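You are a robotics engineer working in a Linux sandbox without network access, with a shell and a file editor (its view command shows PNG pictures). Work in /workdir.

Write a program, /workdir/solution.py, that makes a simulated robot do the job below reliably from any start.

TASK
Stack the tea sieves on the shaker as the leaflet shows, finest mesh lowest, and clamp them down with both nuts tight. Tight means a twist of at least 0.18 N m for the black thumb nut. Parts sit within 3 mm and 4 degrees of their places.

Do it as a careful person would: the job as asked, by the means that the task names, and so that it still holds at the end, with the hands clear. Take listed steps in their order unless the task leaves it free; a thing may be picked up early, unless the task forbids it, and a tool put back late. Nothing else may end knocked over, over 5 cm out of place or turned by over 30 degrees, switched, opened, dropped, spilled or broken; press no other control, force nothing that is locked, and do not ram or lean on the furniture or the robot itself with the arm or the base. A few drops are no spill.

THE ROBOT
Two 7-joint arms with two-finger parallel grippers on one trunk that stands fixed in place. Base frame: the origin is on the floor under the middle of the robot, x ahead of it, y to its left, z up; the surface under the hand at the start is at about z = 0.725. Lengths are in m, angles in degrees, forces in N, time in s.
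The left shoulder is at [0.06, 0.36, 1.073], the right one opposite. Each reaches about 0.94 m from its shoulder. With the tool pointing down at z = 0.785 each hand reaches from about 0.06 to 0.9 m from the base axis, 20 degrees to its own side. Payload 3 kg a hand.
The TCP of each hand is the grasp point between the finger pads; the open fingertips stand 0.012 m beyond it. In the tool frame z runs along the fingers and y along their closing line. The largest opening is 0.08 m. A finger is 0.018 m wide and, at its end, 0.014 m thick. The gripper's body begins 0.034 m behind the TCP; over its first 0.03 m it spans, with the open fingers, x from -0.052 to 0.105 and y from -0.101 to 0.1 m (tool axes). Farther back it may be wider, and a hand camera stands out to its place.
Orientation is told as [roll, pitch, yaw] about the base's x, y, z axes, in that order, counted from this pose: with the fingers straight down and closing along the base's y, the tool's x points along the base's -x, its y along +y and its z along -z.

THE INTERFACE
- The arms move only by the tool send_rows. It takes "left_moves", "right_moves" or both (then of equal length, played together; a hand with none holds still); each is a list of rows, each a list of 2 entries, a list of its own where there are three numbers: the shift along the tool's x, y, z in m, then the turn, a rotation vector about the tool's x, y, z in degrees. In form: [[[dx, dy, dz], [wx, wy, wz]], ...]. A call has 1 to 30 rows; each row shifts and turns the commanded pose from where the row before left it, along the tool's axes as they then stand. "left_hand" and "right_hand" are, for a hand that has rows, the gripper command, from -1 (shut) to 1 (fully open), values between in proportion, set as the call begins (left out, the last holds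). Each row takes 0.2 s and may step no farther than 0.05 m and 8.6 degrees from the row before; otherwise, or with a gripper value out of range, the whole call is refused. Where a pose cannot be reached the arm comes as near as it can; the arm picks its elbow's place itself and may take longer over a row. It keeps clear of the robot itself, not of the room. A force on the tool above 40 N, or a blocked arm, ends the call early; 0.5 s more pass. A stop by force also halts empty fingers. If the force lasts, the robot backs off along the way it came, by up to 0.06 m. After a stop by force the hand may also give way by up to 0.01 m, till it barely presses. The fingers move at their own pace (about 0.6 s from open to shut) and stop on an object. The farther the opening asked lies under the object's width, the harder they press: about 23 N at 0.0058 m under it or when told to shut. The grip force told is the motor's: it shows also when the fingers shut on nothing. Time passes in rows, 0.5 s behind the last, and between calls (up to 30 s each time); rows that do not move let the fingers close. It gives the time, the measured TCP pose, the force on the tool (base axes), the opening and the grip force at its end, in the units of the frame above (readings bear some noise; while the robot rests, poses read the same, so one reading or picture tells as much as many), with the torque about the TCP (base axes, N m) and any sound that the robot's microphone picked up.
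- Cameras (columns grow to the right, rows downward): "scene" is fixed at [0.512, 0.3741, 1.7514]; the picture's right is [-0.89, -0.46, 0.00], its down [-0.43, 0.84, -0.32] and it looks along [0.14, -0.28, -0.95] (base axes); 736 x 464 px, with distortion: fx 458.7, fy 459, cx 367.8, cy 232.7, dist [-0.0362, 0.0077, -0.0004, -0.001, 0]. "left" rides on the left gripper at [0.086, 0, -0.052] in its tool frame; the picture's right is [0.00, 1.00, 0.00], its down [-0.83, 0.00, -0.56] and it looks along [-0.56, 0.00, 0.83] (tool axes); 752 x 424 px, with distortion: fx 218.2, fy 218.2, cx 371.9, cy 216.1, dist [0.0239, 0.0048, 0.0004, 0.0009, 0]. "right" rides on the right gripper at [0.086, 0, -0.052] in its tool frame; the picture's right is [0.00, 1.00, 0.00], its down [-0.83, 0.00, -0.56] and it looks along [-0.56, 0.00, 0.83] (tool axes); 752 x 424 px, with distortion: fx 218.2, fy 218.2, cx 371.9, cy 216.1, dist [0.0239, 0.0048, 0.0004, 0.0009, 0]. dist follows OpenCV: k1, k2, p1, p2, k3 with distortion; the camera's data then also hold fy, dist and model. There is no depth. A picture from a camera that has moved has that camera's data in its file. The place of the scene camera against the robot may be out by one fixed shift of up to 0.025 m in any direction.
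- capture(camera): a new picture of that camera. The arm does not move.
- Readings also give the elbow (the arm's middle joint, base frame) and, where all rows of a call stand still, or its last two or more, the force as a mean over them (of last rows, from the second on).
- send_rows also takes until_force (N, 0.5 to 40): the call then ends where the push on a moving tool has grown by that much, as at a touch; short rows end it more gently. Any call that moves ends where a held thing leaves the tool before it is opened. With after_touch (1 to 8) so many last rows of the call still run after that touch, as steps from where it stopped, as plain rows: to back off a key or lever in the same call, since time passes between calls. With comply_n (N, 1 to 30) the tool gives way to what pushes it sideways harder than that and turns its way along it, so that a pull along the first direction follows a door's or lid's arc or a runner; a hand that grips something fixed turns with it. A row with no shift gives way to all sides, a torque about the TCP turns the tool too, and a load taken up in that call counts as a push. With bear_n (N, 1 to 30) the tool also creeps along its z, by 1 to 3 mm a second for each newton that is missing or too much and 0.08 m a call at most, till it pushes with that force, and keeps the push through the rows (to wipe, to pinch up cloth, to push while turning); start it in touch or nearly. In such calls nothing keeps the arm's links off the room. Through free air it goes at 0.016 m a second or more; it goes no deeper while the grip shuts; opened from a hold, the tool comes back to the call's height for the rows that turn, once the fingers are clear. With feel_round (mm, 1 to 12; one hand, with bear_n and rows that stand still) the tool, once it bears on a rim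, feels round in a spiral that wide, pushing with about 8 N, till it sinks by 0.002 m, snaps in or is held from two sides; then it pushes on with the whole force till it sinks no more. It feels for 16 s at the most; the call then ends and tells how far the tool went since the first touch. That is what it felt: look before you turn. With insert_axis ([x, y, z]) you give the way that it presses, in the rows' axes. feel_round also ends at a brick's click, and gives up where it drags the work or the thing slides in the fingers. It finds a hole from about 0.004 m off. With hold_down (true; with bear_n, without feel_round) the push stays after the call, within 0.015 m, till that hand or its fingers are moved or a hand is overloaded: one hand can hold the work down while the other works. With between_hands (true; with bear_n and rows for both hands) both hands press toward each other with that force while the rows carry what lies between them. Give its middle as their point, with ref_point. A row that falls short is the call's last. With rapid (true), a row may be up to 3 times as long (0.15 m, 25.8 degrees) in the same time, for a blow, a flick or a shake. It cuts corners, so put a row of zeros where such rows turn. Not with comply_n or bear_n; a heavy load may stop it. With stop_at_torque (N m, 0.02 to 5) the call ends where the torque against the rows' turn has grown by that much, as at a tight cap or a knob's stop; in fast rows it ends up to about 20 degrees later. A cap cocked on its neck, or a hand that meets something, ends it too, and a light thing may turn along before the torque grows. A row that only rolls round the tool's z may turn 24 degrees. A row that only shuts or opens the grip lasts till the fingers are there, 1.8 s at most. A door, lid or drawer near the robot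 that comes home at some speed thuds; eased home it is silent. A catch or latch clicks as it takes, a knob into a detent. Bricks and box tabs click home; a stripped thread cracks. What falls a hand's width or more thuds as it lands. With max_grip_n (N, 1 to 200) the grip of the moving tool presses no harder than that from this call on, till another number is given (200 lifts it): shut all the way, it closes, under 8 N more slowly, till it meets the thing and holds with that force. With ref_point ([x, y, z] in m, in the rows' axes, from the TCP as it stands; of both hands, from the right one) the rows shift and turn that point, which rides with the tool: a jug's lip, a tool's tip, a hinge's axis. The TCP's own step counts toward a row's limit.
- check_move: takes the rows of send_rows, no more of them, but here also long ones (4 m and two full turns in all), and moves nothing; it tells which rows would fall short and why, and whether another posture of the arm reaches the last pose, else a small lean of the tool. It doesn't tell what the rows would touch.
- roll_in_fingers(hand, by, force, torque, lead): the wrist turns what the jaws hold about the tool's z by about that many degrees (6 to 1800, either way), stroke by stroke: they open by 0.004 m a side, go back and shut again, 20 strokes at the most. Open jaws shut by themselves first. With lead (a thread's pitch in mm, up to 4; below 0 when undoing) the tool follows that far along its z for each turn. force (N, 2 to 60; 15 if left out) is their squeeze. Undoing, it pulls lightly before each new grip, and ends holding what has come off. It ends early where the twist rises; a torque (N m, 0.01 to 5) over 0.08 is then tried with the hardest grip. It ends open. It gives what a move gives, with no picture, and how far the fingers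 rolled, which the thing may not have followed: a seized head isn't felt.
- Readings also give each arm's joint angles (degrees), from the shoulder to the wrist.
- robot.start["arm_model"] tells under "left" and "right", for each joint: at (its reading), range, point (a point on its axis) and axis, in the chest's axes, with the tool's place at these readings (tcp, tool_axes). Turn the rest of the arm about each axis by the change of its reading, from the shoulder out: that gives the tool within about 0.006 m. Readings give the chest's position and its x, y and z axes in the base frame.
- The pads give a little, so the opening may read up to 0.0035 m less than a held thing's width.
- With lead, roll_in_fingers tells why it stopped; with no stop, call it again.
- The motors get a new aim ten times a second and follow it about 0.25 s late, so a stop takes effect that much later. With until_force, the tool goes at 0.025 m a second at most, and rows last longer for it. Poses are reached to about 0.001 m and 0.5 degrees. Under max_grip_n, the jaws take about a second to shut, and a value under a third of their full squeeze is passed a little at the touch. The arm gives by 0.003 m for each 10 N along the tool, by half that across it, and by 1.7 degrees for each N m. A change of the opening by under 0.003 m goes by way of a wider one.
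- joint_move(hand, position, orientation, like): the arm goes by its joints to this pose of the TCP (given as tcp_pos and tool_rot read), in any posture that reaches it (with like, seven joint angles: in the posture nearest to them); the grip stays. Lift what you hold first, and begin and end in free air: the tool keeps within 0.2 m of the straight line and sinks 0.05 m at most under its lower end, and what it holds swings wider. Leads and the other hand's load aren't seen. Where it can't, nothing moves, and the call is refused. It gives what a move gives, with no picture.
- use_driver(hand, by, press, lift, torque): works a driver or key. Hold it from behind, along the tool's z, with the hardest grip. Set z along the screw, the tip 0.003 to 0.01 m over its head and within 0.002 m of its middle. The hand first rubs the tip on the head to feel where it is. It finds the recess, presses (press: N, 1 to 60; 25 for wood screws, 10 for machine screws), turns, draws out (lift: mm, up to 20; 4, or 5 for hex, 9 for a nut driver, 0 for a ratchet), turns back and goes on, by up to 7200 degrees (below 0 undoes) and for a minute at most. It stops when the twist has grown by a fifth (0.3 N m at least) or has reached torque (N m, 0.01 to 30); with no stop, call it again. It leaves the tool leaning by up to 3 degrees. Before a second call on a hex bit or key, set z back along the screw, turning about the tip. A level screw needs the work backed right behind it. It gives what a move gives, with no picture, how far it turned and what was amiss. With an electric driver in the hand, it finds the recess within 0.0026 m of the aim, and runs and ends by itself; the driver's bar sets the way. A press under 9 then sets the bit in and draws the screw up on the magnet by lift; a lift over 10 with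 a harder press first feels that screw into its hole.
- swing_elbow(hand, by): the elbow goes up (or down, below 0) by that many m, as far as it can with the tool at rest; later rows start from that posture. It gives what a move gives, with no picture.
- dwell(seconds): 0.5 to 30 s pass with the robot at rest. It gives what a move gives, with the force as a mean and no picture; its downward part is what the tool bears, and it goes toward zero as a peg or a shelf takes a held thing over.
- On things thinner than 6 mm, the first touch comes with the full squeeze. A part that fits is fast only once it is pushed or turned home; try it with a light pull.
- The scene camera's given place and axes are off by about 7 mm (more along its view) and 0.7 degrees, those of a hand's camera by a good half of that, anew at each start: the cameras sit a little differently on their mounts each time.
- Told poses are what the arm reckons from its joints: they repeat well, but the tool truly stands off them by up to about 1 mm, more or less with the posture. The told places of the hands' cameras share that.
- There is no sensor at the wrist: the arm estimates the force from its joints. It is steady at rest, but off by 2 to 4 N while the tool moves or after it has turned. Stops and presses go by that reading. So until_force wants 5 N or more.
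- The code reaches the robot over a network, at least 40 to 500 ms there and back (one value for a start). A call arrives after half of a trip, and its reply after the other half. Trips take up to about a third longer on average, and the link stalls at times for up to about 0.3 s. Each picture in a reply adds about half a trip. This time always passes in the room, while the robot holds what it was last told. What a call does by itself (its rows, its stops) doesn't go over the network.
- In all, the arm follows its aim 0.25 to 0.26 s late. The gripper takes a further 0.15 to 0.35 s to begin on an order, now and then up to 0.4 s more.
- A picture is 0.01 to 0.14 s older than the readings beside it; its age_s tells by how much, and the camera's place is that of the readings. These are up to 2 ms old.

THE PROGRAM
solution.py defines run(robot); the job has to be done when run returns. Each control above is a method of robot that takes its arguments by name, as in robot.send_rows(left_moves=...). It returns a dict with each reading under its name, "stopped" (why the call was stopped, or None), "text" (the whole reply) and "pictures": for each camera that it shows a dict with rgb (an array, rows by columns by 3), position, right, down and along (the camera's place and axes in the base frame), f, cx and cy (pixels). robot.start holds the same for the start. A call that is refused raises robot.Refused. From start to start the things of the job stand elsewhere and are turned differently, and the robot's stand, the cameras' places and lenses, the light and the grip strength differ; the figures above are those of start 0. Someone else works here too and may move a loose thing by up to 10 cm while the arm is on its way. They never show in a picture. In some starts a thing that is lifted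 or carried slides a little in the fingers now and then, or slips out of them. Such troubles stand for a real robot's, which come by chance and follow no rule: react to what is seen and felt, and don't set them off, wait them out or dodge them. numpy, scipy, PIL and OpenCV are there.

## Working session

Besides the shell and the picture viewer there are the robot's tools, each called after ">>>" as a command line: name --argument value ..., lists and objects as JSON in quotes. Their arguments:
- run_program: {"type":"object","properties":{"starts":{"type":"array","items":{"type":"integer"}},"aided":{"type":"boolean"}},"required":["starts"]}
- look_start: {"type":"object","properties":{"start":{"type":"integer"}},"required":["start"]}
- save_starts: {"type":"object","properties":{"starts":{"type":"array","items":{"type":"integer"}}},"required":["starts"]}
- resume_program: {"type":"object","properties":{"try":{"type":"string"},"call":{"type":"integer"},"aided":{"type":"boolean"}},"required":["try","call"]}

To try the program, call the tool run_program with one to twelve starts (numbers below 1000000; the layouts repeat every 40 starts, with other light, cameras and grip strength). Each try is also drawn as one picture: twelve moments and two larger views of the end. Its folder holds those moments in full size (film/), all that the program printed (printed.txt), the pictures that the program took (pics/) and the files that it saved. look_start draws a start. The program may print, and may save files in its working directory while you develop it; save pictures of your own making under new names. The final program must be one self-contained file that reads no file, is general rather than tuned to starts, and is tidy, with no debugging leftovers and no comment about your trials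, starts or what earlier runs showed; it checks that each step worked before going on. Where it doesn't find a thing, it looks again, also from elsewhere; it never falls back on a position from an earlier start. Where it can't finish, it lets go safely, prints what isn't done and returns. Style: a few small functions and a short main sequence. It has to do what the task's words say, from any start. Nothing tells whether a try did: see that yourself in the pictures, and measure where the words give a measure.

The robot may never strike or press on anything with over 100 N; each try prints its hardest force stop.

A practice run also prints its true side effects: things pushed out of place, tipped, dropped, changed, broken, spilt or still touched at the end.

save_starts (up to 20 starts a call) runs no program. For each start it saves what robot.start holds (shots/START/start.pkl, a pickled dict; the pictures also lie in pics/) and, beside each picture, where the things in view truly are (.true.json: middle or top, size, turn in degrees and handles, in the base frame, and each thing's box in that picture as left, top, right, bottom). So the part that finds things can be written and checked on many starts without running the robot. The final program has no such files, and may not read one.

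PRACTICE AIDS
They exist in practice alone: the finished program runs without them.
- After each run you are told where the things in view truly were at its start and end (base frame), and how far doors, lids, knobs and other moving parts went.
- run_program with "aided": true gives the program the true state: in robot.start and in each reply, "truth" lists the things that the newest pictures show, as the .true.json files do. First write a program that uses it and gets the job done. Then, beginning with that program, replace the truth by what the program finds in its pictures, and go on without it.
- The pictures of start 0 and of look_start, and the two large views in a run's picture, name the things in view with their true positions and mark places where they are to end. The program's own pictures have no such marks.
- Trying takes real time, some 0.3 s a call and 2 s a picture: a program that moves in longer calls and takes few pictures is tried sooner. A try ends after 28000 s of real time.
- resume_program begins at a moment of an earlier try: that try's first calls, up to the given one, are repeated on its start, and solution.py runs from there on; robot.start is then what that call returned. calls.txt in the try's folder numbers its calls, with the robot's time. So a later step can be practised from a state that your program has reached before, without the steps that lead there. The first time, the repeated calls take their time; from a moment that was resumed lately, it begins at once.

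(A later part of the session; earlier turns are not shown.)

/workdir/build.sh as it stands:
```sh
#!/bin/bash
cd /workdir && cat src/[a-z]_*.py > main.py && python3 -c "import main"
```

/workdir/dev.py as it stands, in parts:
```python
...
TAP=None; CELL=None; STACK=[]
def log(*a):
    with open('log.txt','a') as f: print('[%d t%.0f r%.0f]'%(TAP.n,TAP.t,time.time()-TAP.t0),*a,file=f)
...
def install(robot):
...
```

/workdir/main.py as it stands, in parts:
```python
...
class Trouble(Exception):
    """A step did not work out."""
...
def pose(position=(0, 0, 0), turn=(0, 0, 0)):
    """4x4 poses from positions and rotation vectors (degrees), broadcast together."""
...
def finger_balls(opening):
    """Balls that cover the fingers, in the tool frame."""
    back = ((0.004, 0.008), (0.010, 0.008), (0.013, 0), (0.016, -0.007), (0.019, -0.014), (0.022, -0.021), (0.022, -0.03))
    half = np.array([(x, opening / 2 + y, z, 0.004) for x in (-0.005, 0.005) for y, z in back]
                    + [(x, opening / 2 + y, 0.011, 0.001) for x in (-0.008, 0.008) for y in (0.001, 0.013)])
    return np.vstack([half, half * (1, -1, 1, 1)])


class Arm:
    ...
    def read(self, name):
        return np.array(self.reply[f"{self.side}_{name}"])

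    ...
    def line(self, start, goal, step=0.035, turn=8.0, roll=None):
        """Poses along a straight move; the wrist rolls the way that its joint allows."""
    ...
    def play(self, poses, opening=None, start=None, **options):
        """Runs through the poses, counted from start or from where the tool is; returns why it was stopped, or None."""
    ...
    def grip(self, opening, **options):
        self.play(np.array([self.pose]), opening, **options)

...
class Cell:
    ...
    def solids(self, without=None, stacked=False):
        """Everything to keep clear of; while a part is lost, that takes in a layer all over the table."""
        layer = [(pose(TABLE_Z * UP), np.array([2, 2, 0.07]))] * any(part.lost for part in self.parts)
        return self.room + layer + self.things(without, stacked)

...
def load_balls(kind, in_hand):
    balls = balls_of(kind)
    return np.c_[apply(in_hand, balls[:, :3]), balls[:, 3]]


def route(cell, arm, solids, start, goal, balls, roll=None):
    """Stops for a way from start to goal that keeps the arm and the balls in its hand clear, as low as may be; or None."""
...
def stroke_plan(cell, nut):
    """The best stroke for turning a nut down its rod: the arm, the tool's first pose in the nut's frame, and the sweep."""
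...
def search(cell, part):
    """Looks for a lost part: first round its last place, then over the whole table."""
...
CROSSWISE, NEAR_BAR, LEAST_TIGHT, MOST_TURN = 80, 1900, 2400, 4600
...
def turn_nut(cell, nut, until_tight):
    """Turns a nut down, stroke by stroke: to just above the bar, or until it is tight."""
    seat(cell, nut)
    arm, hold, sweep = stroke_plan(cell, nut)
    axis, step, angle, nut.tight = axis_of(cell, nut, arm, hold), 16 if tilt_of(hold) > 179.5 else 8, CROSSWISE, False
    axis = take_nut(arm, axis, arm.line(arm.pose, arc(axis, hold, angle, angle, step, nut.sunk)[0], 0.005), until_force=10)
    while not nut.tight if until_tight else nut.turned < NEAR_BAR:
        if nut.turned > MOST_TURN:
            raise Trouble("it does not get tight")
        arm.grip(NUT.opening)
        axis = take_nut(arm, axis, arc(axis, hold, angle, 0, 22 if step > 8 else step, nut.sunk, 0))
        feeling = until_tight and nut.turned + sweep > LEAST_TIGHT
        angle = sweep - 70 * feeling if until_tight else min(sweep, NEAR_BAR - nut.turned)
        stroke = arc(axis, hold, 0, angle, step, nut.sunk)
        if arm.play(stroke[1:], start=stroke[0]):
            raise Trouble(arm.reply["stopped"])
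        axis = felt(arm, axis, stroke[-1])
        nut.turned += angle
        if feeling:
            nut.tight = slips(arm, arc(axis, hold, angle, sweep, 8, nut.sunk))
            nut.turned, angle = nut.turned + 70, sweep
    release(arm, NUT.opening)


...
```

>>> run_program --starts '[103,105,111,112,113,114,115,118,119,131,138,92]' --aided true

```text
start 103: the program ran to its end; ended at 834 s after 522 calls; force stops 0; side effects: none; picture: runs/032_start103/film.png
truly, at the start (base frame, m): sieve pan middle [0.625, -0.42, 0.752], turned -90.0 degrees; blue sieve middle [0.797, -0.423, 0.752], turned 0.0 degrees; green sieve middle [0.782, 0.245, 0.752], turned -154.0 degrees; yellow sieve middle [0.627, 0.277, 0.75], turned 7.0 degrees; red sieve middle [0.77, -0.29, 0.752], turned -90.0 degrees; sieve lid middle [0.578, -0.271, 0.747], turned -1.0 degrees; clamp bar middle [0.615, -0.11, 0.738], turned -90.0 degrees; black thumb nut middle [0.633, 0.186, 0.741], turned 180.0 degrees; black thumb nut middle [0.516, 0.025, 0.733], turned -146.0 degrees; sieve set board middle [0.7, -0.11, 0.729], turned -90.0 degrees; shaker base middle [0.75, -0.11, 0.854], turned -90.0 degrees; folded teal t-shirt middle [0.724, -0.669, 0.754], turned -89.0 degrees; folded teal t-shirt middle [0.741, -0.664, 0.734], turned -91.0 degrees
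truly, at the end (base frame, m): sieve pan middle [0.751, -0.11, 0.788], turned -63.0 degrees; blue sieve middle [0.751, -0.11, 0.818], turned 28.0 degrees; green sieve middle [0.752, -0.11, 0.848], turned 168.0 degrees; yellow sieve middle [0.751, -0.11, 0.878], turned -144.0 degrees; red sieve middle [0.751, -0.11, 0.908], turned -80.0 degrees; sieve lid middle [0.751, -0.11, 0.933], turned 12.0 degrees; clamp bar middle [0.751, -0.11, 0.953], turned -91.0 degrees; black thumb nut middle [0.751, -0.033, 0.966], turned 161.0 degrees; black thumb nut middle [0.749, -0.185, 0.965], turned -62.0 degrees
blue sieve: it is not where it was
lid: it slipped out of the fingers
Done: the sieves are stacked and both nuts are tight.

start 105: the program ran to its end; ended at 794 s after 527 calls; force stops 0; side effects: none; picture: runs/032_start105/film.png
truly, at the start (base frame, m): sieve pan middle [0.425, -0.32, 0.752], turned -90.0 degrees; blue sieve middle [0.57, -0.32, 0.752], turned -90.0 degrees; green sieve middle [0.655, 0.31, 0.751], turned 3.0 degrees; yellow sieve middle [0.412, 0.188, 0.752], turned 144.0 degrees; red sieve middle [0.57, -0.19, 0.752], turned -90.0 degrees; sieve lid middle [0.425, -0.185, 0.747], turned -90.0 degrees; clamp bar middle [0.367, 0.001, 0.738], turned -62.0 degrees; black thumb nut middle [0.55, 0.447, 0.733], turned -86.0 degrees; black thumb nut middle [0.66, 0.123, 0.734], turned 113.0 degrees; shaker base middle [0.55, -0.01, 0.854], turned -90.0 degrees; sieve set board middle [0.5, -0.01, 0.729], turned -90.0 degrees; folded teal t-shirt middle [0.524, -0.569, 0.754], turned -89.0 degrees; folded teal t-shirt middle [0.541, -0.564, 0.734], turned -91.0 degrees; sieve leaflet middle [0.843, -0.025, 0.858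], turned -80.0 degrees; teal t-shirt middle [0.856, -0.552, 0.772], its own corners (two of the hem, then the upper outer ends) [[0.764, -0.562, 0.732], [0.867, -0.537, 0.732], [0.773, -0.664, 0.744], [0.788, -0.493, 0.73]], the middle of its top edge [0.966, -0.584, 0.734], 11% lying open
truly, at the end (base frame, m): sieve pan middle [0.549, -0.01, 0.788], turned -58.0 degrees; blue sieve middle [0.549, -0.01, 0.818], turned -67.0 degrees; green sieve middle [0.549, -0.01, 0.848], turned -25.0 degrees; yellow sieve middle [0.549, -0.01, 0.878], turned 137.0 degrees; red sieve middle [0.55, -0.01, 0.908], turned -81.0 degrees; sieve lid middle [0.55, -0.01, 0.933], turned -81.0 degrees; clamp bar middle [0.549, -0.01, 0.953], turned -91.0 degrees; black thumb nut middle [0.55, 0.066, 0.966], turned -117.0 degrees; black thumb nut middle [0.548, -0.086, 0.965], turned 32.0 degrees
Done: the sieves are stacked and both nuts are tight.

start 111: the program ran to its end; ended at 802 s after 545 calls; force stops 0; side effects: none; picture: runs/032_start111/film.png
truly, at the start (base frame, m): sieve pan middle [0.604, -0.318, 0.752], turned 169.0 degrees; blue sieve middle [0.77, -0.32, 0.752], turned -90.0 degrees; green sieve middle [0.772, 0.398, 0.748], turned -131.0 degrees; yellow sieve middle [0.608, 0.267, 0.752], turned 156.0 degrees; red sieve middle [0.77, -0.19, 0.752], turned -90.0 degrees; sieve lid middle [0.625, -0.185, 0.747], turned -90.0 degrees; clamp bar middle [0.603, 0.003, 0.738], turned -67.0 degrees; black thumb nut middle [0.541, 0.148, 0.734], turned -60.0 degrees; black thumb nut middle [0.795, 0.218, 0.741], turned -108.0 degrees; sieve set board middle [0.7, -0.01, 0.729], turned -90.0 degrees; shaker base middle [0.75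, -0.01, 0.854], turned -90.0 degrees
truly, at the end (base frame, m): sieve pan middle [0.749, -0.01, 0.788], turned -171.0 degrees; blue sieve middle [0.75, -0.01, 0.818], turned -67.0 degrees; green sieve middle [0.75, -0.01, 0.848], turned -172.0 degrees; yellow sieve middle [0.75, -0.01, 0.878], turned 133.0 degrees; red sieve middle [0.75, -0.01, 0.908], turned -80.0 degrees; sieve lid middle [0.75, -0.01, 0.933], turned -81.0 degrees; clamp bar middle [0.751, -0.01, 0.953], turned -91.0 degrees; black thumb nut middle [0.749, -0.086, 0.965], turned -7.0 degrees; black thumb nut middle [0.751, 0.066, 0.966], turned -119.0 degrees
Done: the sieves are stacked and both nuts are tight.

start 112: the program ran to its end; ended at 865 s after 571 calls; force stops 0; side effects: none; picture: runs/032_start112/film.png
truly, at the start (base frame, m): sieve pan middle [0.425, -0.32, 0.752], turned -90.0 degrees; blue sieve middle [0.57, -0.32, 0.752], turned -90.0 degrees; green sieve middle [0.627, 0.377, 0.749], turned 35.0 degrees; yellow sieve middle [0.438, 0.366, 0.751], turned 138.0 degrees; red sieve middle [0.57, -0.19, 0.752], turned -90.0 degrees; sieve lid middle [0.392, -0.143, 0.747], turned 76.0 degrees; clamp bar middle [0.339, 0.094, 0.735], turned -92.0 degrees; black thumb nut middle [0.404, -0.009, 0.741], turned 25.0 degrees; black thumb nut middle [0.662, 0.252, 0.734], turned -25.0 degrees; shaker base middle [0.55, -0.01, 0.854], turned -90.0 degrees; sieve leaflet middle [0.828, -0.092, 0.858], turned -107.0 degrees; sieve set board middle [0.5, -0.01, 0.729], turned -90.0 degrees
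truly, at the end (base frame, m): sieve pan middle [0.55, -0.009, 0.788], turned -61.0 degrees; blue sieve middle [0.55, -0.009, 0.818], turned -62.0 degrees; green sieve middle [0.551, -0.01, 0.848], turned -15.0 degrees; yellow sieve middle [0.551, -0.01, 0.878], turned 66.0 degrees; red sieve middle [0.551, -0.01, 0.908], turned -81.0 degrees; sieve lid middle [0.551, -0.01, 0.933], turned 115.0 degrees; clamp bar middle [0.55, -0.011, 0.953], turned -91.0 degrees; black thumb nut middle [0.548, -0.086, 0.965], turned 85.0 degrees; black thumb nut middle [0.551, 0.066, 0.966], turned -46.0 degrees
clamp bar: it lies otherwise than was thought
Done: the sieves are stacked and both nuts are tight.

start 113: the program ran to its end; ended at 773 s after 476 calls; force stops 0; side effects: none; picture: runs/032_start113/film.png
truly, at the start (base frame, m): sieve pan middle [0.625, -0.42, 0.752], turned -90.0 degrees; blue sieve middle [0.804, -0.421, 0.752], turned 98.0 degrees; green sieve middle [0.786, 0.179, 0.752], turned -31.0 degrees; yellow sieve middle [0.625, 0.274, 0.75], turned 102.0 degrees; red sieve middle [0.77, -0.29, 0.752], turned -90.0 degrees; sieve lid middle [0.602, -0.289, 0.747], turned 169.0 degrees; clamp bar middle [0.622, 0.015, 0.738], turned 73.0 degrees; black thumb nut middle [0.782, 0.029, 0.741], turned 95.0 degrees; black thumb nut middle [0.523, -0.111, 0.733], turned 133.0 degrees; sieve set board middle [0.7, -0.11, 0.729], turned -90.0 degrees; shaker base middle [0.75, -0.11, 0.854], turned -90.0 degrees
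truly, at the end (base frame, m): sieve pan middle [0.75, -0.11, 0.788], turned -61.0 degrees; blue sieve middle [0.75, -0.11, 0.818], turned 128.0 degrees; green sieve middle [0.751, -0.109, 0.848], turned -55.0 degrees; yellow sieve middle [0.75, -0.109, 0.878], turned -47.0 degrees; red sieve middle [0.75, -0.11, 0.908], turned -90.0 degrees; sieve lid middle [0.75, -0.111, 0.933], turned 178.0 degrees; clamp bar middle [0.75, -0.11, 0.953], turned 89.0 degrees; black thumb nut middle [0.751, -0.034, 0.966], turned 93.0 degrees; black thumb nut middle [0.748, -0.186, 0.965], turned -147.0 degrees
Done: the sieves are stacked and both nuts are tight.

start 114: the program ran to its end; ended at 832 s after 558 calls; force stops 0; side effects: none; picture: runs/032_start114/film.png
truly, at the start (base frame, m): sieve pan middle [0.625, -0.27, 0.752], turned -90.0 degrees; blue sieve middle [0.77, -0.27, 0.752], turned -90.0 degrees; green sieve middle [0.834, 0.362, 0.752], turned 80.0 degrees; yellow sieve middle [0.625, 0.42, 0.75], turned -114.0 degrees; red sieve middle [0.77, -0.14, 0.752], turned -90.0 degrees; sieve lid middle [0.585, -0.049, 0.747], turned 104.0 degrees; clamp bar middle [0.533, 0.166, 0.735], turned -85.0 degrees; black thumb nut middle [0.617, 0.16, 0.741], turned -22.0 degrees; black thumb nut middle [0.667, 0.218, 0.741], turned -26.0 degrees; sieve set board middle [0.7, 0.04, 0.729], turned -90.0 degrees; shaker base middle [0.75, 0.04, 0.854], turned -90.0 degrees
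truly, at the end (base frame, m): sieve pan middle [0.75, 0.041, 0.788], turned -59.0 degrees; blue sieve middle [0.75, 0.041, 0.818], turned -67.0 degrees; green sieve middle [0.75, 0.041, 0.848], turned 49.0 degrees; yellow sieve middle [0.75, 0.04, 0.878], turned -161.0 degrees; red sieve middle [0.75, 0.04, 0.908], turned -79.0 degrees; sieve lid middle [0.749, 0.041, 0.933], turned 112.0 degrees; clamp bar middle [0.75, 0.041, 0.953], turned 89.0 degrees; black thumb nut middle [0.749, -0.036, 0.965], turned 50.0 degrees; black thumb nut middle [0.75, 0.116, 0.966], turned -36.0 degrees
right nut: it is not where it was
Done: the sieves are stacked and both nuts are tight.

start 115: the program ran to its end; ended at 864 s after 555 calls; force stops 0; side effects: none; picture: runs/032_start115/film.png
truly, at the start (base frame, m): sieve pan middle [0.525, -0.37, 0.752], turned -90.0 degrees; blue sieve middle [0.67, -0.37, 0.752], turned -90.0 degrees; green sieve middle [0.737, 0.231, 0.752], turned -84.0 degrees; yellow sieve middle [0.503, 0.322, 0.75], turned -174.0 degrees; red sieve middle [0.67, -0.24, 0.752], turned -90.0 degrees; sieve lid middle [0.525, -0.235, 0.747], turned -90.0 degrees; clamp bar middle [0.515, -0.06, 0.738], turned -90.0 degrees; black thumb nut middle [0.452, -0.079, 0.741], turned -71.0 degrees; black thumb nut middle [0.563, 0.103, 0.741], turned -13.0 degrees; shaker base middle [0.65, -0.06, 0.854], turned -90.0 degrees; sieve set board middle [0.6, -0.06, 0.729], turned -90.0 degrees; sieve leaflet middle [0.915, 0.036, 0.858], turned -88.0 degrees
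truly, at the end (base frame, m): sieve pan middle [0.65, -0.06, 0.788], turned -62.0 degrees; blue sieve middle [0.651, -0.06, 0.818], turned -69.0 degrees; green sieve middle [0.65, -0.06, 0.848], turned -106.0 degrees; yellow sieve middle [0.65, -0.06, 0.878], turned 133.0 degrees; red sieve middle [0.65, -0.06, 0.908], turned -81.0 degrees; sieve lid middle [0.651, -0.06, 0.933], turned -79.0 degrees; clamp bar middle [0.65, -0.061, 0.953], turned -92.0 degrees; black thumb nut middle [0.648, -0.136, 0.965], turned -9.0 degrees; black thumb nut middle [0.652, 0.016, 0.966], turned -25.0 degrees
Done: the sieves are stacked and both nuts are tight.

start 118: the program ran to its end; ended at 750 s after 495 calls; force stops 0; side effects: none; picture: runs/032_start118/film.png
truly, at the start (base frame, m): sieve pan middle [0.388, -0.312, 0.752], turned 83.0 degrees; blue sieve middle [0.57, -0.32, 0.752], turned -90.0 degrees; green sieve middle [0.663, 0.298, 0.75], turned -11.0 degrees; yellow sieve middle [0.41, 0.346, 0.752], turned 125.0 degrees; red sieve middle [0.57, -0.19, 0.752], turned -90.0 degrees; sieve lid middle [0.425, -0.185, 0.747], turned -90.0 degrees; clamp bar middle [0.372, 0.057, 0.738], turned -97.0 degrees; black thumb nut middle [0.321, 0.236, 0.733], turned -147.0 degrees; black thumb nut middle [0.435, 0.065, 0.741], turned -141.0 degrees; sieve leaflet middle [0.784, -0.088, 0.858], turned -85.0 degrees; shaker base middle [0.55, -0.01, 0.854], turned -90.0 degrees; sieve set board middle [0.5, -0.01, 0.729], turned -90.0 degrees; folded teal t-shirt middle [0.524, -0.569, 0.754], turned -89.0 degrees; folded teal t-shirt middle [0.541, -0.564, 0.734], turned -91.0 degrees
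truly, at the end (base frame, m): sieve pan middle [0.55, -0.009, 0.788], turned 112.0 degrees; blue sieve middle [0.55, -0.009, 0.818], turned -68.0 degrees; green sieve middle [0.55, -0.009, 0.848], turned -44.0 degrees; yellow sieve middle [0.551, -0.01, 0.878], turned 107.0 degrees; red sieve middle [0.551, -0.01, 0.908], turned -81.0 degrees; sieve lid middle [0.551, -0.01, 0.933], turned -80.0 degrees; clamp bar middle [0.551, -0.011, 0.953], turned -90.0 degrees; black thumb nut middle [0.55, 0.066, 0.966], turned -133.0 degrees; black thumb nut middle [0.55, -0.086, 0.965], turned -26.0 degrees
Done: the sieves are stacked and both nuts are tight.

start 119: the program ran to its end; ended at 840 s after 523 calls; force stops 0; side effects: none; picture: runs/032_start119/film.png
truly, at the start (base frame, m): sieve pan middle [0.625, -0.32, 0.752], turned -90.0 degrees; blue sieve middle [0.77, -0.32, 0.752], turned -90.0 degrees; green sieve middle [0.837, 0.361, 0.749], turned 107.0 degrees; yellow sieve middle [0.613, 0.363, 0.751], turned -124.0 degrees; red sieve middle [0.77, -0.19, 0.752], turned -90.0 degrees; sieve lid middle [0.564, -0.145, 0.747], turned -105.0 degrees; clamp bar middle [0.622, 0.076, 0.738], turned 97.0 degrees; black thumb nut middle [0.555, 0.185, 0.741], turned -7.0 degrees; black thumb nut middle [0.711, 0.201, 0.741], turned 131.0 degrees; shaker base middle [0.75, -0.01, 0.854], turned -90.0 degrees; sieve set board middle [0.7, -0.01, 0.729], turned -90.0 degrees
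truly, at the end (base frame, m): sieve pan middle [0.751, -0.01, 0.788], turned -62.0 degrees; blue sieve middle [0.751, -0.011, 0.818], turned -70.0 degrees; green sieve middle [0.751, -0.011, 0.848], turned 85.0 degrees; yellow sieve middle [0.751, -0.01, 0.878], turned -178.0 degrees; red sieve middle [0.751, -0.011, 0.908], turned -82.0 degrees; sieve lid middle [0.751, -0.011, 0.933], turned -106.0 degrees; clamp bar middle [0.751, -0.01, 0.953], turned 89.0 degrees; black thumb nut middle [0.749, -0.086, 0.965], turned 63.0 degrees; black thumb nut middle [0.752, 0.066, 0.966], turned 129.0 degrees
right nut: it is not where it was
Done: the sieves are stacked and both nuts are tight.

start 131: the program ran to its end; ended at 794 s after 518 calls; force stops 0; side effects: none; picture: runs/032_start131/film.png
truly, at the start (base frame, m): sieve pan middle [0.59, -0.319, 0.752], turned -7.0 degrees; blue sieve middle [0.72, -0.32, 0.752], turned -90.0 degrees; green sieve middle [0.808, 0.329, 0.749], turned 52.0 degrees; yellow sieve middle [0.541, 0.306, 0.752], turned -171.0 degrees; red sieve middle [0.72, -0.19, 0.752], turned -90.0 degrees; sieve lid middle [0.532, -0.177, 0.747], turned -179.0 degrees; clamp bar middle [0.519, -0.004, 0.738], turned -102.0 degrees; black thumb nut middle [0.49, 0.14, 0.734], turned -95.0 degrees; black thumb nut middle [0.611, 0.14, 0.741], turned 141.0 degrees; shaker base middle [0.7, -0.01, 0.854], turned -90.0 degrees; sieve set board middle [0.65, -0.01, 0.729], turned -90.0 degrees
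truly, at the end (base frame, m): sieve pan middle [0.701, -0.01, 0.788], turned 24.0 degrees; blue sieve middle [0.7, -0.01, 0.818], turned -61.0 degrees; green sieve middle [0.7, -0.01, 0.848], turned 20.0 degrees; yellow sieve middle [0.701, -0.01, 0.878], turned 157.0 degrees; red sieve middle [0.701, -0.011, 0.908], turned -69.0 degrees; sieve lid middle [0.701, -0.01, 0.933], turned -179.0 degrees; clamp bar middle [0.7, -0.011, 0.953], turned -90.0 degrees; black thumb nut middle [0.7, -0.086, 0.965], turned -100.0 degrees; black thumb nut middle [0.7, 0.066, 0.966], turned 131.0 degrees
red sieve: it is not where it was
Done: the sieves are stacked and both nuts are tight.

start 138: the program ran to its end; ended at 962 s after 554 calls; force stops 1, the hardest at 40 N; side effects: none; picture: runs/032_start138/film.png
truly, at the start (base frame, m): sieve pan middle [0.575, -0.27, 0.752], turned -90.0 degrees; blue sieve middle [0.72, -0.27, 0.752], turned -90.0 degrees; green sieve middle [0.812, 0.356, 0.75], turned 167.0 degrees; yellow sieve middle [0.586, 0.404, 0.752], turned 71.0 degrees; red sieve middle [0.72, -0.14, 0.752], turned -90.0 degrees; sieve lid middle [0.575, -0.135, 0.747], turned -90.0 degrees; clamp bar middle [0.652, 0.195, 0.738], turned -5.0 degrees; black thumb nut middle [0.467, 0.318, 0.733], turned 52.0 degrees; black thumb nut middle [0.479, 0.239, 0.733], turned -147.0 degrees; shaker base middle [0.7, 0.04, 0.854], turned -90.0 degrees; sieve set board middle [0.65, 0.04, 0.729], turned -90.0 degrees; sieve leaflet middle [0.982, -0.018, 0.858], turned -73.0 degrees
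truly, at the end (base frame, m): sieve pan middle [0.7, 0.039, 0.788], turned -72.0 degrees; blue sieve middle [0.699, 0.04, 0.818], turned -69.0 degrees; green sieve middle [0.699, 0.04, 0.848], turned 133.0 degrees; yellow sieve middle [0.699, 0.04, 0.878], turned 29.0 degrees; red sieve middle [0.699, 0.04, 0.908], turned -81.0 degrees; sieve lid middle [0.699, 0.04, 0.933], turned -71.0 degrees; clamp bar middle [0.7, 0.04, 0.953], turned -91.0 degrees; black thumb nut middle [0.701, 0.116, 0.966], turned 22.0 degrees; black thumb nut middle [0.698, -0.036, 0.965], turned -91.0 degrees
pan: it is not where it was
clamp bar: it slipped out of the fingers
left nut: it slipped out of the fingers
Done: the sieves are stacked and both nuts are tight.

start 92: the program ran to its end; ended at 895 s after 553 calls; force stops 0; side effects: none; picture: runs/032_start92/film.png
truly, at the start (base frame, m): sieve pan middle [0.365, -0.369, 0.752], turned -169.0 degrees; blue sieve middle [0.52, -0.37, 0.752], turned -90.0 degrees; green sieve middle [0.497, 0.259, 0.752], turned -81.0 degrees; yellow sieve middle [0.343, 0.194, 0.752], turned 69.0 degrees; red sieve middle [0.52, -0.24, 0.752], turned -90.0 degrees; sieve lid middle [0.375, -0.235, 0.747], turned -90.0 degrees; clamp bar middle [0.353, 0.009, 0.738], turned -75.0 degrees; black thumb nut middle [0.611, 0.229, 0.734], turned -113.0 degrees; black thumb nut middle [0.536, 0.148, 0.741], turned 118.0 degrees; shaker base middle [0.5, -0.06, 0.854], turned -90.0 degrees; sieve leaflet middle [0.771, -0.04, 0.858], turned -96.0 degrees; sieve set board middle [0.45, -0.06, 0.729], turned -90.0 degrees; folded teal t-shirt middle [0.474, -0.619, 0.754], turned -89.0 degrees; folded teal t-shirt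 middle [0.491, -0.614, 0.734], turned -91.0 degrees
truly, at the end (base frame, m): sieve pan middle [0.501, -0.059, 0.788], turned -129.0 degrees; blue sieve middle [0.501, -0.059, 0.818], turned 29.0 degrees; green sieve middle [0.501, -0.059, 0.848], turned -122.0 degrees; yellow sieve middle [0.501, -0.06, 0.878], turned 39.0 degrees; red sieve middle [0.501, -0.06, 0.908], turned -81.0 degrees; sieve lid middle [0.501, -0.06, 0.933], turned -70.0 degrees; clamp bar middle [0.501, -0.06, 0.953], turned -91.0 degrees; black thumb nut middle [0.501, 0.016, 0.966], turned 105.0 degrees; black thumb nut middle [0.5, -0.136, 0.965], turned -164.0 degrees
left nut: the fingers did not close on it
left nut: it is not where it was
Done: the sieves are stacked and both nuts are tight.
```

```bash
cd /workdir; f(){ grep -v "elbow\|TXT" runs/032_start$1/log.txt | sed 's/ cpu.*//' ; }; f 138 | grep -B3 -A3 "STOP.*40 N" | cut -c1-200; echo; f 92 | grep -B4 -A7 "did not close" | cut -c1-200; echo; f 112 | grep -B3 -A3 "otherwise" | cut -c1-160; echo; for s in 103 105 111 112 113 114 115 118 119 131 138 92; do echo -n "$s: "; f $s | grep lean_of | sed 's/.*lean_of //; s/pan.*//' | tr '\n' ';'; echo; done
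```

```text
      left nut [0.466 0.317 0.724] err [-0.6 -1.5  0.2] tilt 1.4/0
      right nut [0.479 0.238 0.724] err [-0.1 -1.6 -0.2] tilt 1.1/0
[225 t375 r626] spot clamp bar v45 ['pick'] 0.81 err [ 0.2 -1.3 -0.6] tilt 0.3/0 moved [ 0.9  0.2 -0.3]
[227 t378 r630]   STOP send_rows stopped in row 6 (left hand): the force on the tool passed its limit at 40 N (the readings are from after the 
[231 t382 r644] spot clamp bar v46 ['pick', 'check_load'] 0.62 err [ 0.  -1.  -0.1] tilt 1.8/1 moved [ 0.1 -1.   0.5]
[231 t382 r644] pick clamp bar l c1.9 t1/0 goal [0.699 0.039 0.947] opening 0.0277
[235 t391 r663] spot clamp bar v47 ['put', 'check_load'] 0.61 err [-1.1 -1.7 -0.5] tilt 0.2/1 moved [ 0.4 -1.4 -3.2]

[48 t83 r145] spot left nut v11 ['lay_ready'] 0.66 err [-1.1  1.  -0.1] tilt 10.8/9 moved [-1.4 -0.7  1.3]
[48 t83 r149] relay_plan left nut l c0.9 t11/0 goal [ 0.326 -0.1    0.732]
[48 t83 r149] shove_plan left nut None
[51 t89 r158] spot left nut v12 ['lay_ready', 'pick'] 0.68 err [-1.2  1.8  0.8] tilt 10.9/9 moved [-0.   1.1  0.9]
[54 t93 r162] !! the fingers did not close on it | left off [-0.2  0.3 -0.4] rot [0.  0.  0.1] F [-0.4  0.3  0. ] op 0.0000 room 0.166 None [  1.7  39.9  11.2 111.8 -10.5  40.6 -50.4]
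[59 t98 r170] spot left nut v13 ['lay_ready'] 0.11 None moved None
[59 t98 r170] !! it is not where it was | left off [ 0.4  0.5 -0.3] rot [-0.3  0.1 -0.2] F [-1.1 -0.1 -0.5] op 0.0121 room 0.128 None [  6.4  29.9   7.2 120.8  -6.6  29.7 -26.9]
[69 t113 r196] find_parts 
      pan [ 0.364 -0.369  0.732] err [-0.6  0.1 -0.4] tilt 0.3/0
      blue sieve [ 0.521 -0.37   0.73 ] err [ 0.2 -0.  -1.7] tilt 1.6/0
      green sieve [0.495 0.26  0.732] err [-1.5  1.   0.3] tilt 0.5/0
      yellow sieve [0.342 0.195 0.732] err [-1.2  1.3  0.1] tilt 0.4/0

[208 t291 r499] track_shaker 0.65 [ 0.5492 -0.0103] 0.21
[208 t291 r499] == seat clamp bar
[214 t304 r519] spot clamp bar v41 ['pick'] 0.67 err [-1.8  0.9 -3.3] tilt 3.3/17 moved [  3.7   3.3 -10.6]
[214 t304 r519] !! it lies otherwise than was thought | right off [ 0.8 -0.3  0.1] rot [ 0.1 -0.3 -0.1] F [-0.6 -2.3  0. ] op 0.0376 room 0.100 None [ 29.1  31.
[215 t305 r523] relay_plan clamp bar r c1.5 t7/0 goal [0.375 0.19  0.732]
[215 t305 r523] shove_plan clamp bar None
[219 t310 r530] spot clamp bar v42 ['pick'] 0.69 err [-1.3  0.7 -2.3] tilt 1.7/17 moved [ 0.6 -0.2  1. ]

103: right [ 1.0401 -0.1248  0.    ] 0.64 ;
105: right [-0.1248  0.5589 -0.    ] 0.68 ;
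111: right [-0.0325 -0.0249 -0.    ] 0.65 ;
112: right [ 0.8394  0.5095 -0.    ] 0.65 ;
113: right [ 0.3568 -1.1995 -0.    ] 0.62 ;
114: left [ 1.5529 -0.4998 -0.    ] 0.60 ;left [-0.0597 -1.4092 -0.    ] 0.61 ;left [-0.3009  0.137  -0.    ] 0.59 ;
115: right [ 1.703  -0.8543 -0.    ] 0.66 ;right [-2.6399  1.8274  0.    ] 0.65 ;right [ 0.1788  0.62   -0.    ] 0.66 ;
118: right [ 0.7572 -0.4449 -0.    ] 0.64 ;
119: right [ 1.029  -0.4542  0.    ] 0.66 ;
131: right [0.5411 0.057  0.    ] 0.62 ;
138: left [-0.8099 -0.3053 -0.    ] 0.60 ;
92: right [ 0.2727  0.4431 -0.    ] 0.65 ;
```

```bash
cd /workdir; cat > sup.py <<'E'
import glob,re,sys,collections,numpy as np
S=collections.defaultdict(list)
for r in sorted(sum((glob.glob(f'runs/{a}*') for a in sys.argv[1:]),[])):
    for l in open(r+'/log.txt'):
        m=re.search(r"spot (.*?) v(\d+) (\[.*?\]) ([\d.]+) (err \[(.*?)\] tilt ([\d.]+)/(\d+)|None)",l)
        if m:
            e=np.array(m[6].split(),float) if m[6] else np.full(3,np.nan)
            S[m[1].split()[-1],m[3].split("'")[-2] if "'" in m[3] else ''].append((float(m[4]),np.hypot(*e[:2]),abs(e[2]),abs(float(m[7])-float(m[8])) if m[7] else np.nan,r[5:],m[2]))
for k,v in sorted(S.items()):
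    ok=[x for x in v if x[1]==x[1]]; a=np.array([x[:4] for x in ok]); w=min(ok); b=max(ok,key=lambda x:x[1])
    print('%-26s n%3d sup min %.2f (%s v%s) med %.2f | xy med %.1f max %.1f (%s v%s) z max %.1f tilt max %.1f | none'%(k,len(v),w[0],w[4],w[5],np.median(a[:,0]),np.median(a[:,1]),a[:,1].max(),b[4],b[5],a[:,2].max(),a[:,3].max()),[x[0] for x in v if x[1]!=x[1]])
E
python3 sup.py 030 032
```

```text
('bar', 'check_load')      n 75 sup min 0.52 (032_start111 v47) med 0.65 | xy med 1.0 max 2.2 (032_start105 v42) z max 1.5 tilt max 19.5 | none []
('bar', 'lay_ready')       n 25 sup min 0.58 (032_start112 v16) med 0.70 | xy med 1.3 max 6.1 (032_start112 v16) z max 7.3 tilt max 16.6 | none [0.08]
('bar', 'pick')            n 41 sup min 0.64 (032_start114 v41) med 0.74 | xy med 1.0 max 2.1 (032_start92 v47) z max 3.3 tilt max 15.3 | none [0.17]
('bar', 'put')             n 37 sup min 0.47 (032_start114 v44) med 0.67 | xy med 1.1 max 1.8 (030_start95 v49) z max 1.6 tilt max 3.6 | none []
('bar', 'shove')           n  2 sup min 0.63 (030_start99 v17) med 0.69 | xy med 1.1 max 2.3 (030_start92 v53) z max 0.9 tilt max 0.8 | none []
('lid', 'check_load')      n 50 sup min 0.53 (032_start114 v39) med 0.63 | xy med 1.0 max 2.5 (032_start138 v39) z max 1.2 tilt max 1.0 | none []
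('lid', 'pick')            n 29 sup min 0.74 (030_start101 v47) med 0.76 | xy med 0.9 max 2.0 (030_start97 v41) z max 1.2 tilt max 0.4 | none [0.07]
('lid', 'put')             n 24 sup min 0.65 (032_start114 v40) med 0.73 | xy med 1.0 max 2.1 (032_start112 v40) z max 0.8 tilt max 0.5 | none []
('nut', 'axis_of')         n155 sup min 0.54 (030_start89 v62) med 0.64 | xy med 0.9 max 2.0 (032_start112 v74) z max 1.6 tilt max 3.7 | none []
('nut', 'check_load')      n118 sup min 0.51 (030_start81 v61) med 0.66 | xy med 1.2 max 2.6 (030_start97 v12) z max 1.4 tilt max 1.9 | none []
('nut', 'lay_ready')       n 50 sup min 0.52 (032_start105 v10) med 0.63 | xy med 1.5 max 3.1 (030_start97 v10) z max 2.9 tilt max 5.3 | none [0.11]
('nut', 'pick')            n 63 sup min 0.53 (030_start89 v55) med 0.64 | xy med 1.3 max 3.1 (030_start97 v11) z max 2.4 tilt max 5.9 | none [0.09, 0.09]
('nut', 'put')             n 58 sup min 0.59 (032_start118 v44) med 0.69 | xy med 1.1 max 2.9 (030_start97 v14) z max 1.8 tilt max 2.4 | none []
('pan', 'check_load')      n 48 sup min 0.57 (030_start89 v15) med 0.69 | xy med 1.0 max 2.1 (032_start112 v19) z max 1.0 tilt max 0.6 | none []
('pan', 'pick')            n 25 sup min 0.54 (030_start81 v21) med 0.69 | xy med 1.1 max 4.8 (030_start81 v21) z max 3.3 tilt max 1.9 | none [0.32]
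('pan', 'put')             n 24 sup min 0.66 (030_start89 v16) med 0.73 | xy med 1.1 max 2.0 (030_start97 v24) z max 0.8 tilt max 0.4 | none []
('sieve', 'check_load')    n192 sup min 0.58 (030_start88 v27) med 0.70 | xy med 1.0 max 2.5 (032_start113 v27) z max 2.4 tilt max 2.3 | none []
('sieve', 'pick')          n 99 sup min 0.54 (032_start114 v25) med 0.71 | xy med 1.0 max 2.5 (032_start119 v21) z max 1.3 tilt max 0.5 | none [0.17, 0.09, 0.14]
('sieve', 'put')           n 96 sup min 0.61 (032_start114 v32) med 0.73 | xy med 1.1 max 2.4 (030_start97 v36) z max 1.0 tilt max 0.4 | none []
```

```bash
cd /workdir; python3 - <<'E'
def sub(f,a,b):
    s=open(f).read(); assert s.count(a)==1,(f,a,s.count(a)); open(f,'w').write(s.replace(a,b))
sub('src/g_act.py','''    arm, hold, sweep = stroke_plan(cell, nut)
    axis,''','''    arm, hold, sweep = stroke_plan(cell, nut)
    sweep = CROSSWISE if nut.tight else sweep
    axis,''')
E
./build.sh
cat >> dev.py <<'E'

def inject(most=2,names=('lid','clamp bar','left nut','right nut'),lo=0.2):
    """practice only: let go of the load somewhere on its way to the seat"""
    rng=np.random.default_rng(int(TAP.start['left_tcp_pos'][0]*1e6)); done={}; tv=main.travel
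    def travel(cell,arm,goal,without=None,opening=None):
        p=arm.load
        if p and p.name in names and done.get(p.name,0)<most and goal[2,3]>.9:
            done[p.name]=done.get(p.name,0)+1
            balls=np.vstack([finger_balls(arm.opening),load_balls(p.kind,arm.in_hand)])
            stops=route(cell,arm,cell.solids(without),arm.pose,goal,balls,arm.roll)
            if stops:
                ends=[arm.pose]+stops; L=np.array([np.linalg.norm((a-b)[:3,3]) for a,b in zip(ends,ends[1:])]); s=rng.uniform(lo,.95)*L.sum()
                for stop,l in zip(stops,L):
                    way=arm.line(arm.pose,stop,roll=arm.roll)
                    if s>l: arm.play(way); s-=l; continue
                    k=int(s/l*len(way))
                    if k: arm.play(way[:k])
                    p.pose,p.lost,arm.load=arm.pose@arm.in_hand,True,None
                    log('INJECT',p.name,'rel',(p.pose-cell.shaker)[:3,3].round(3))
                    arm.play(way[k:k+3],arm.opening+.008); arm.grip(0); p.pose=arm.pose@arm.in_hand
                    raise Trouble('injected drop')
        return tv(cell,arm,goal,without,opening)
    main.travel=travel
E
cat > solution.py <<'E'
import sys; sys.path.insert(0,'/workdir')
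import main, dev
def run(robot):
    r=dev.install(robot); dev.inject()
    main.run_down=main.seat; main.tighten=main.straighten=lambda c,p:None
    main.run(r)
E
```

```text
(no output)
```

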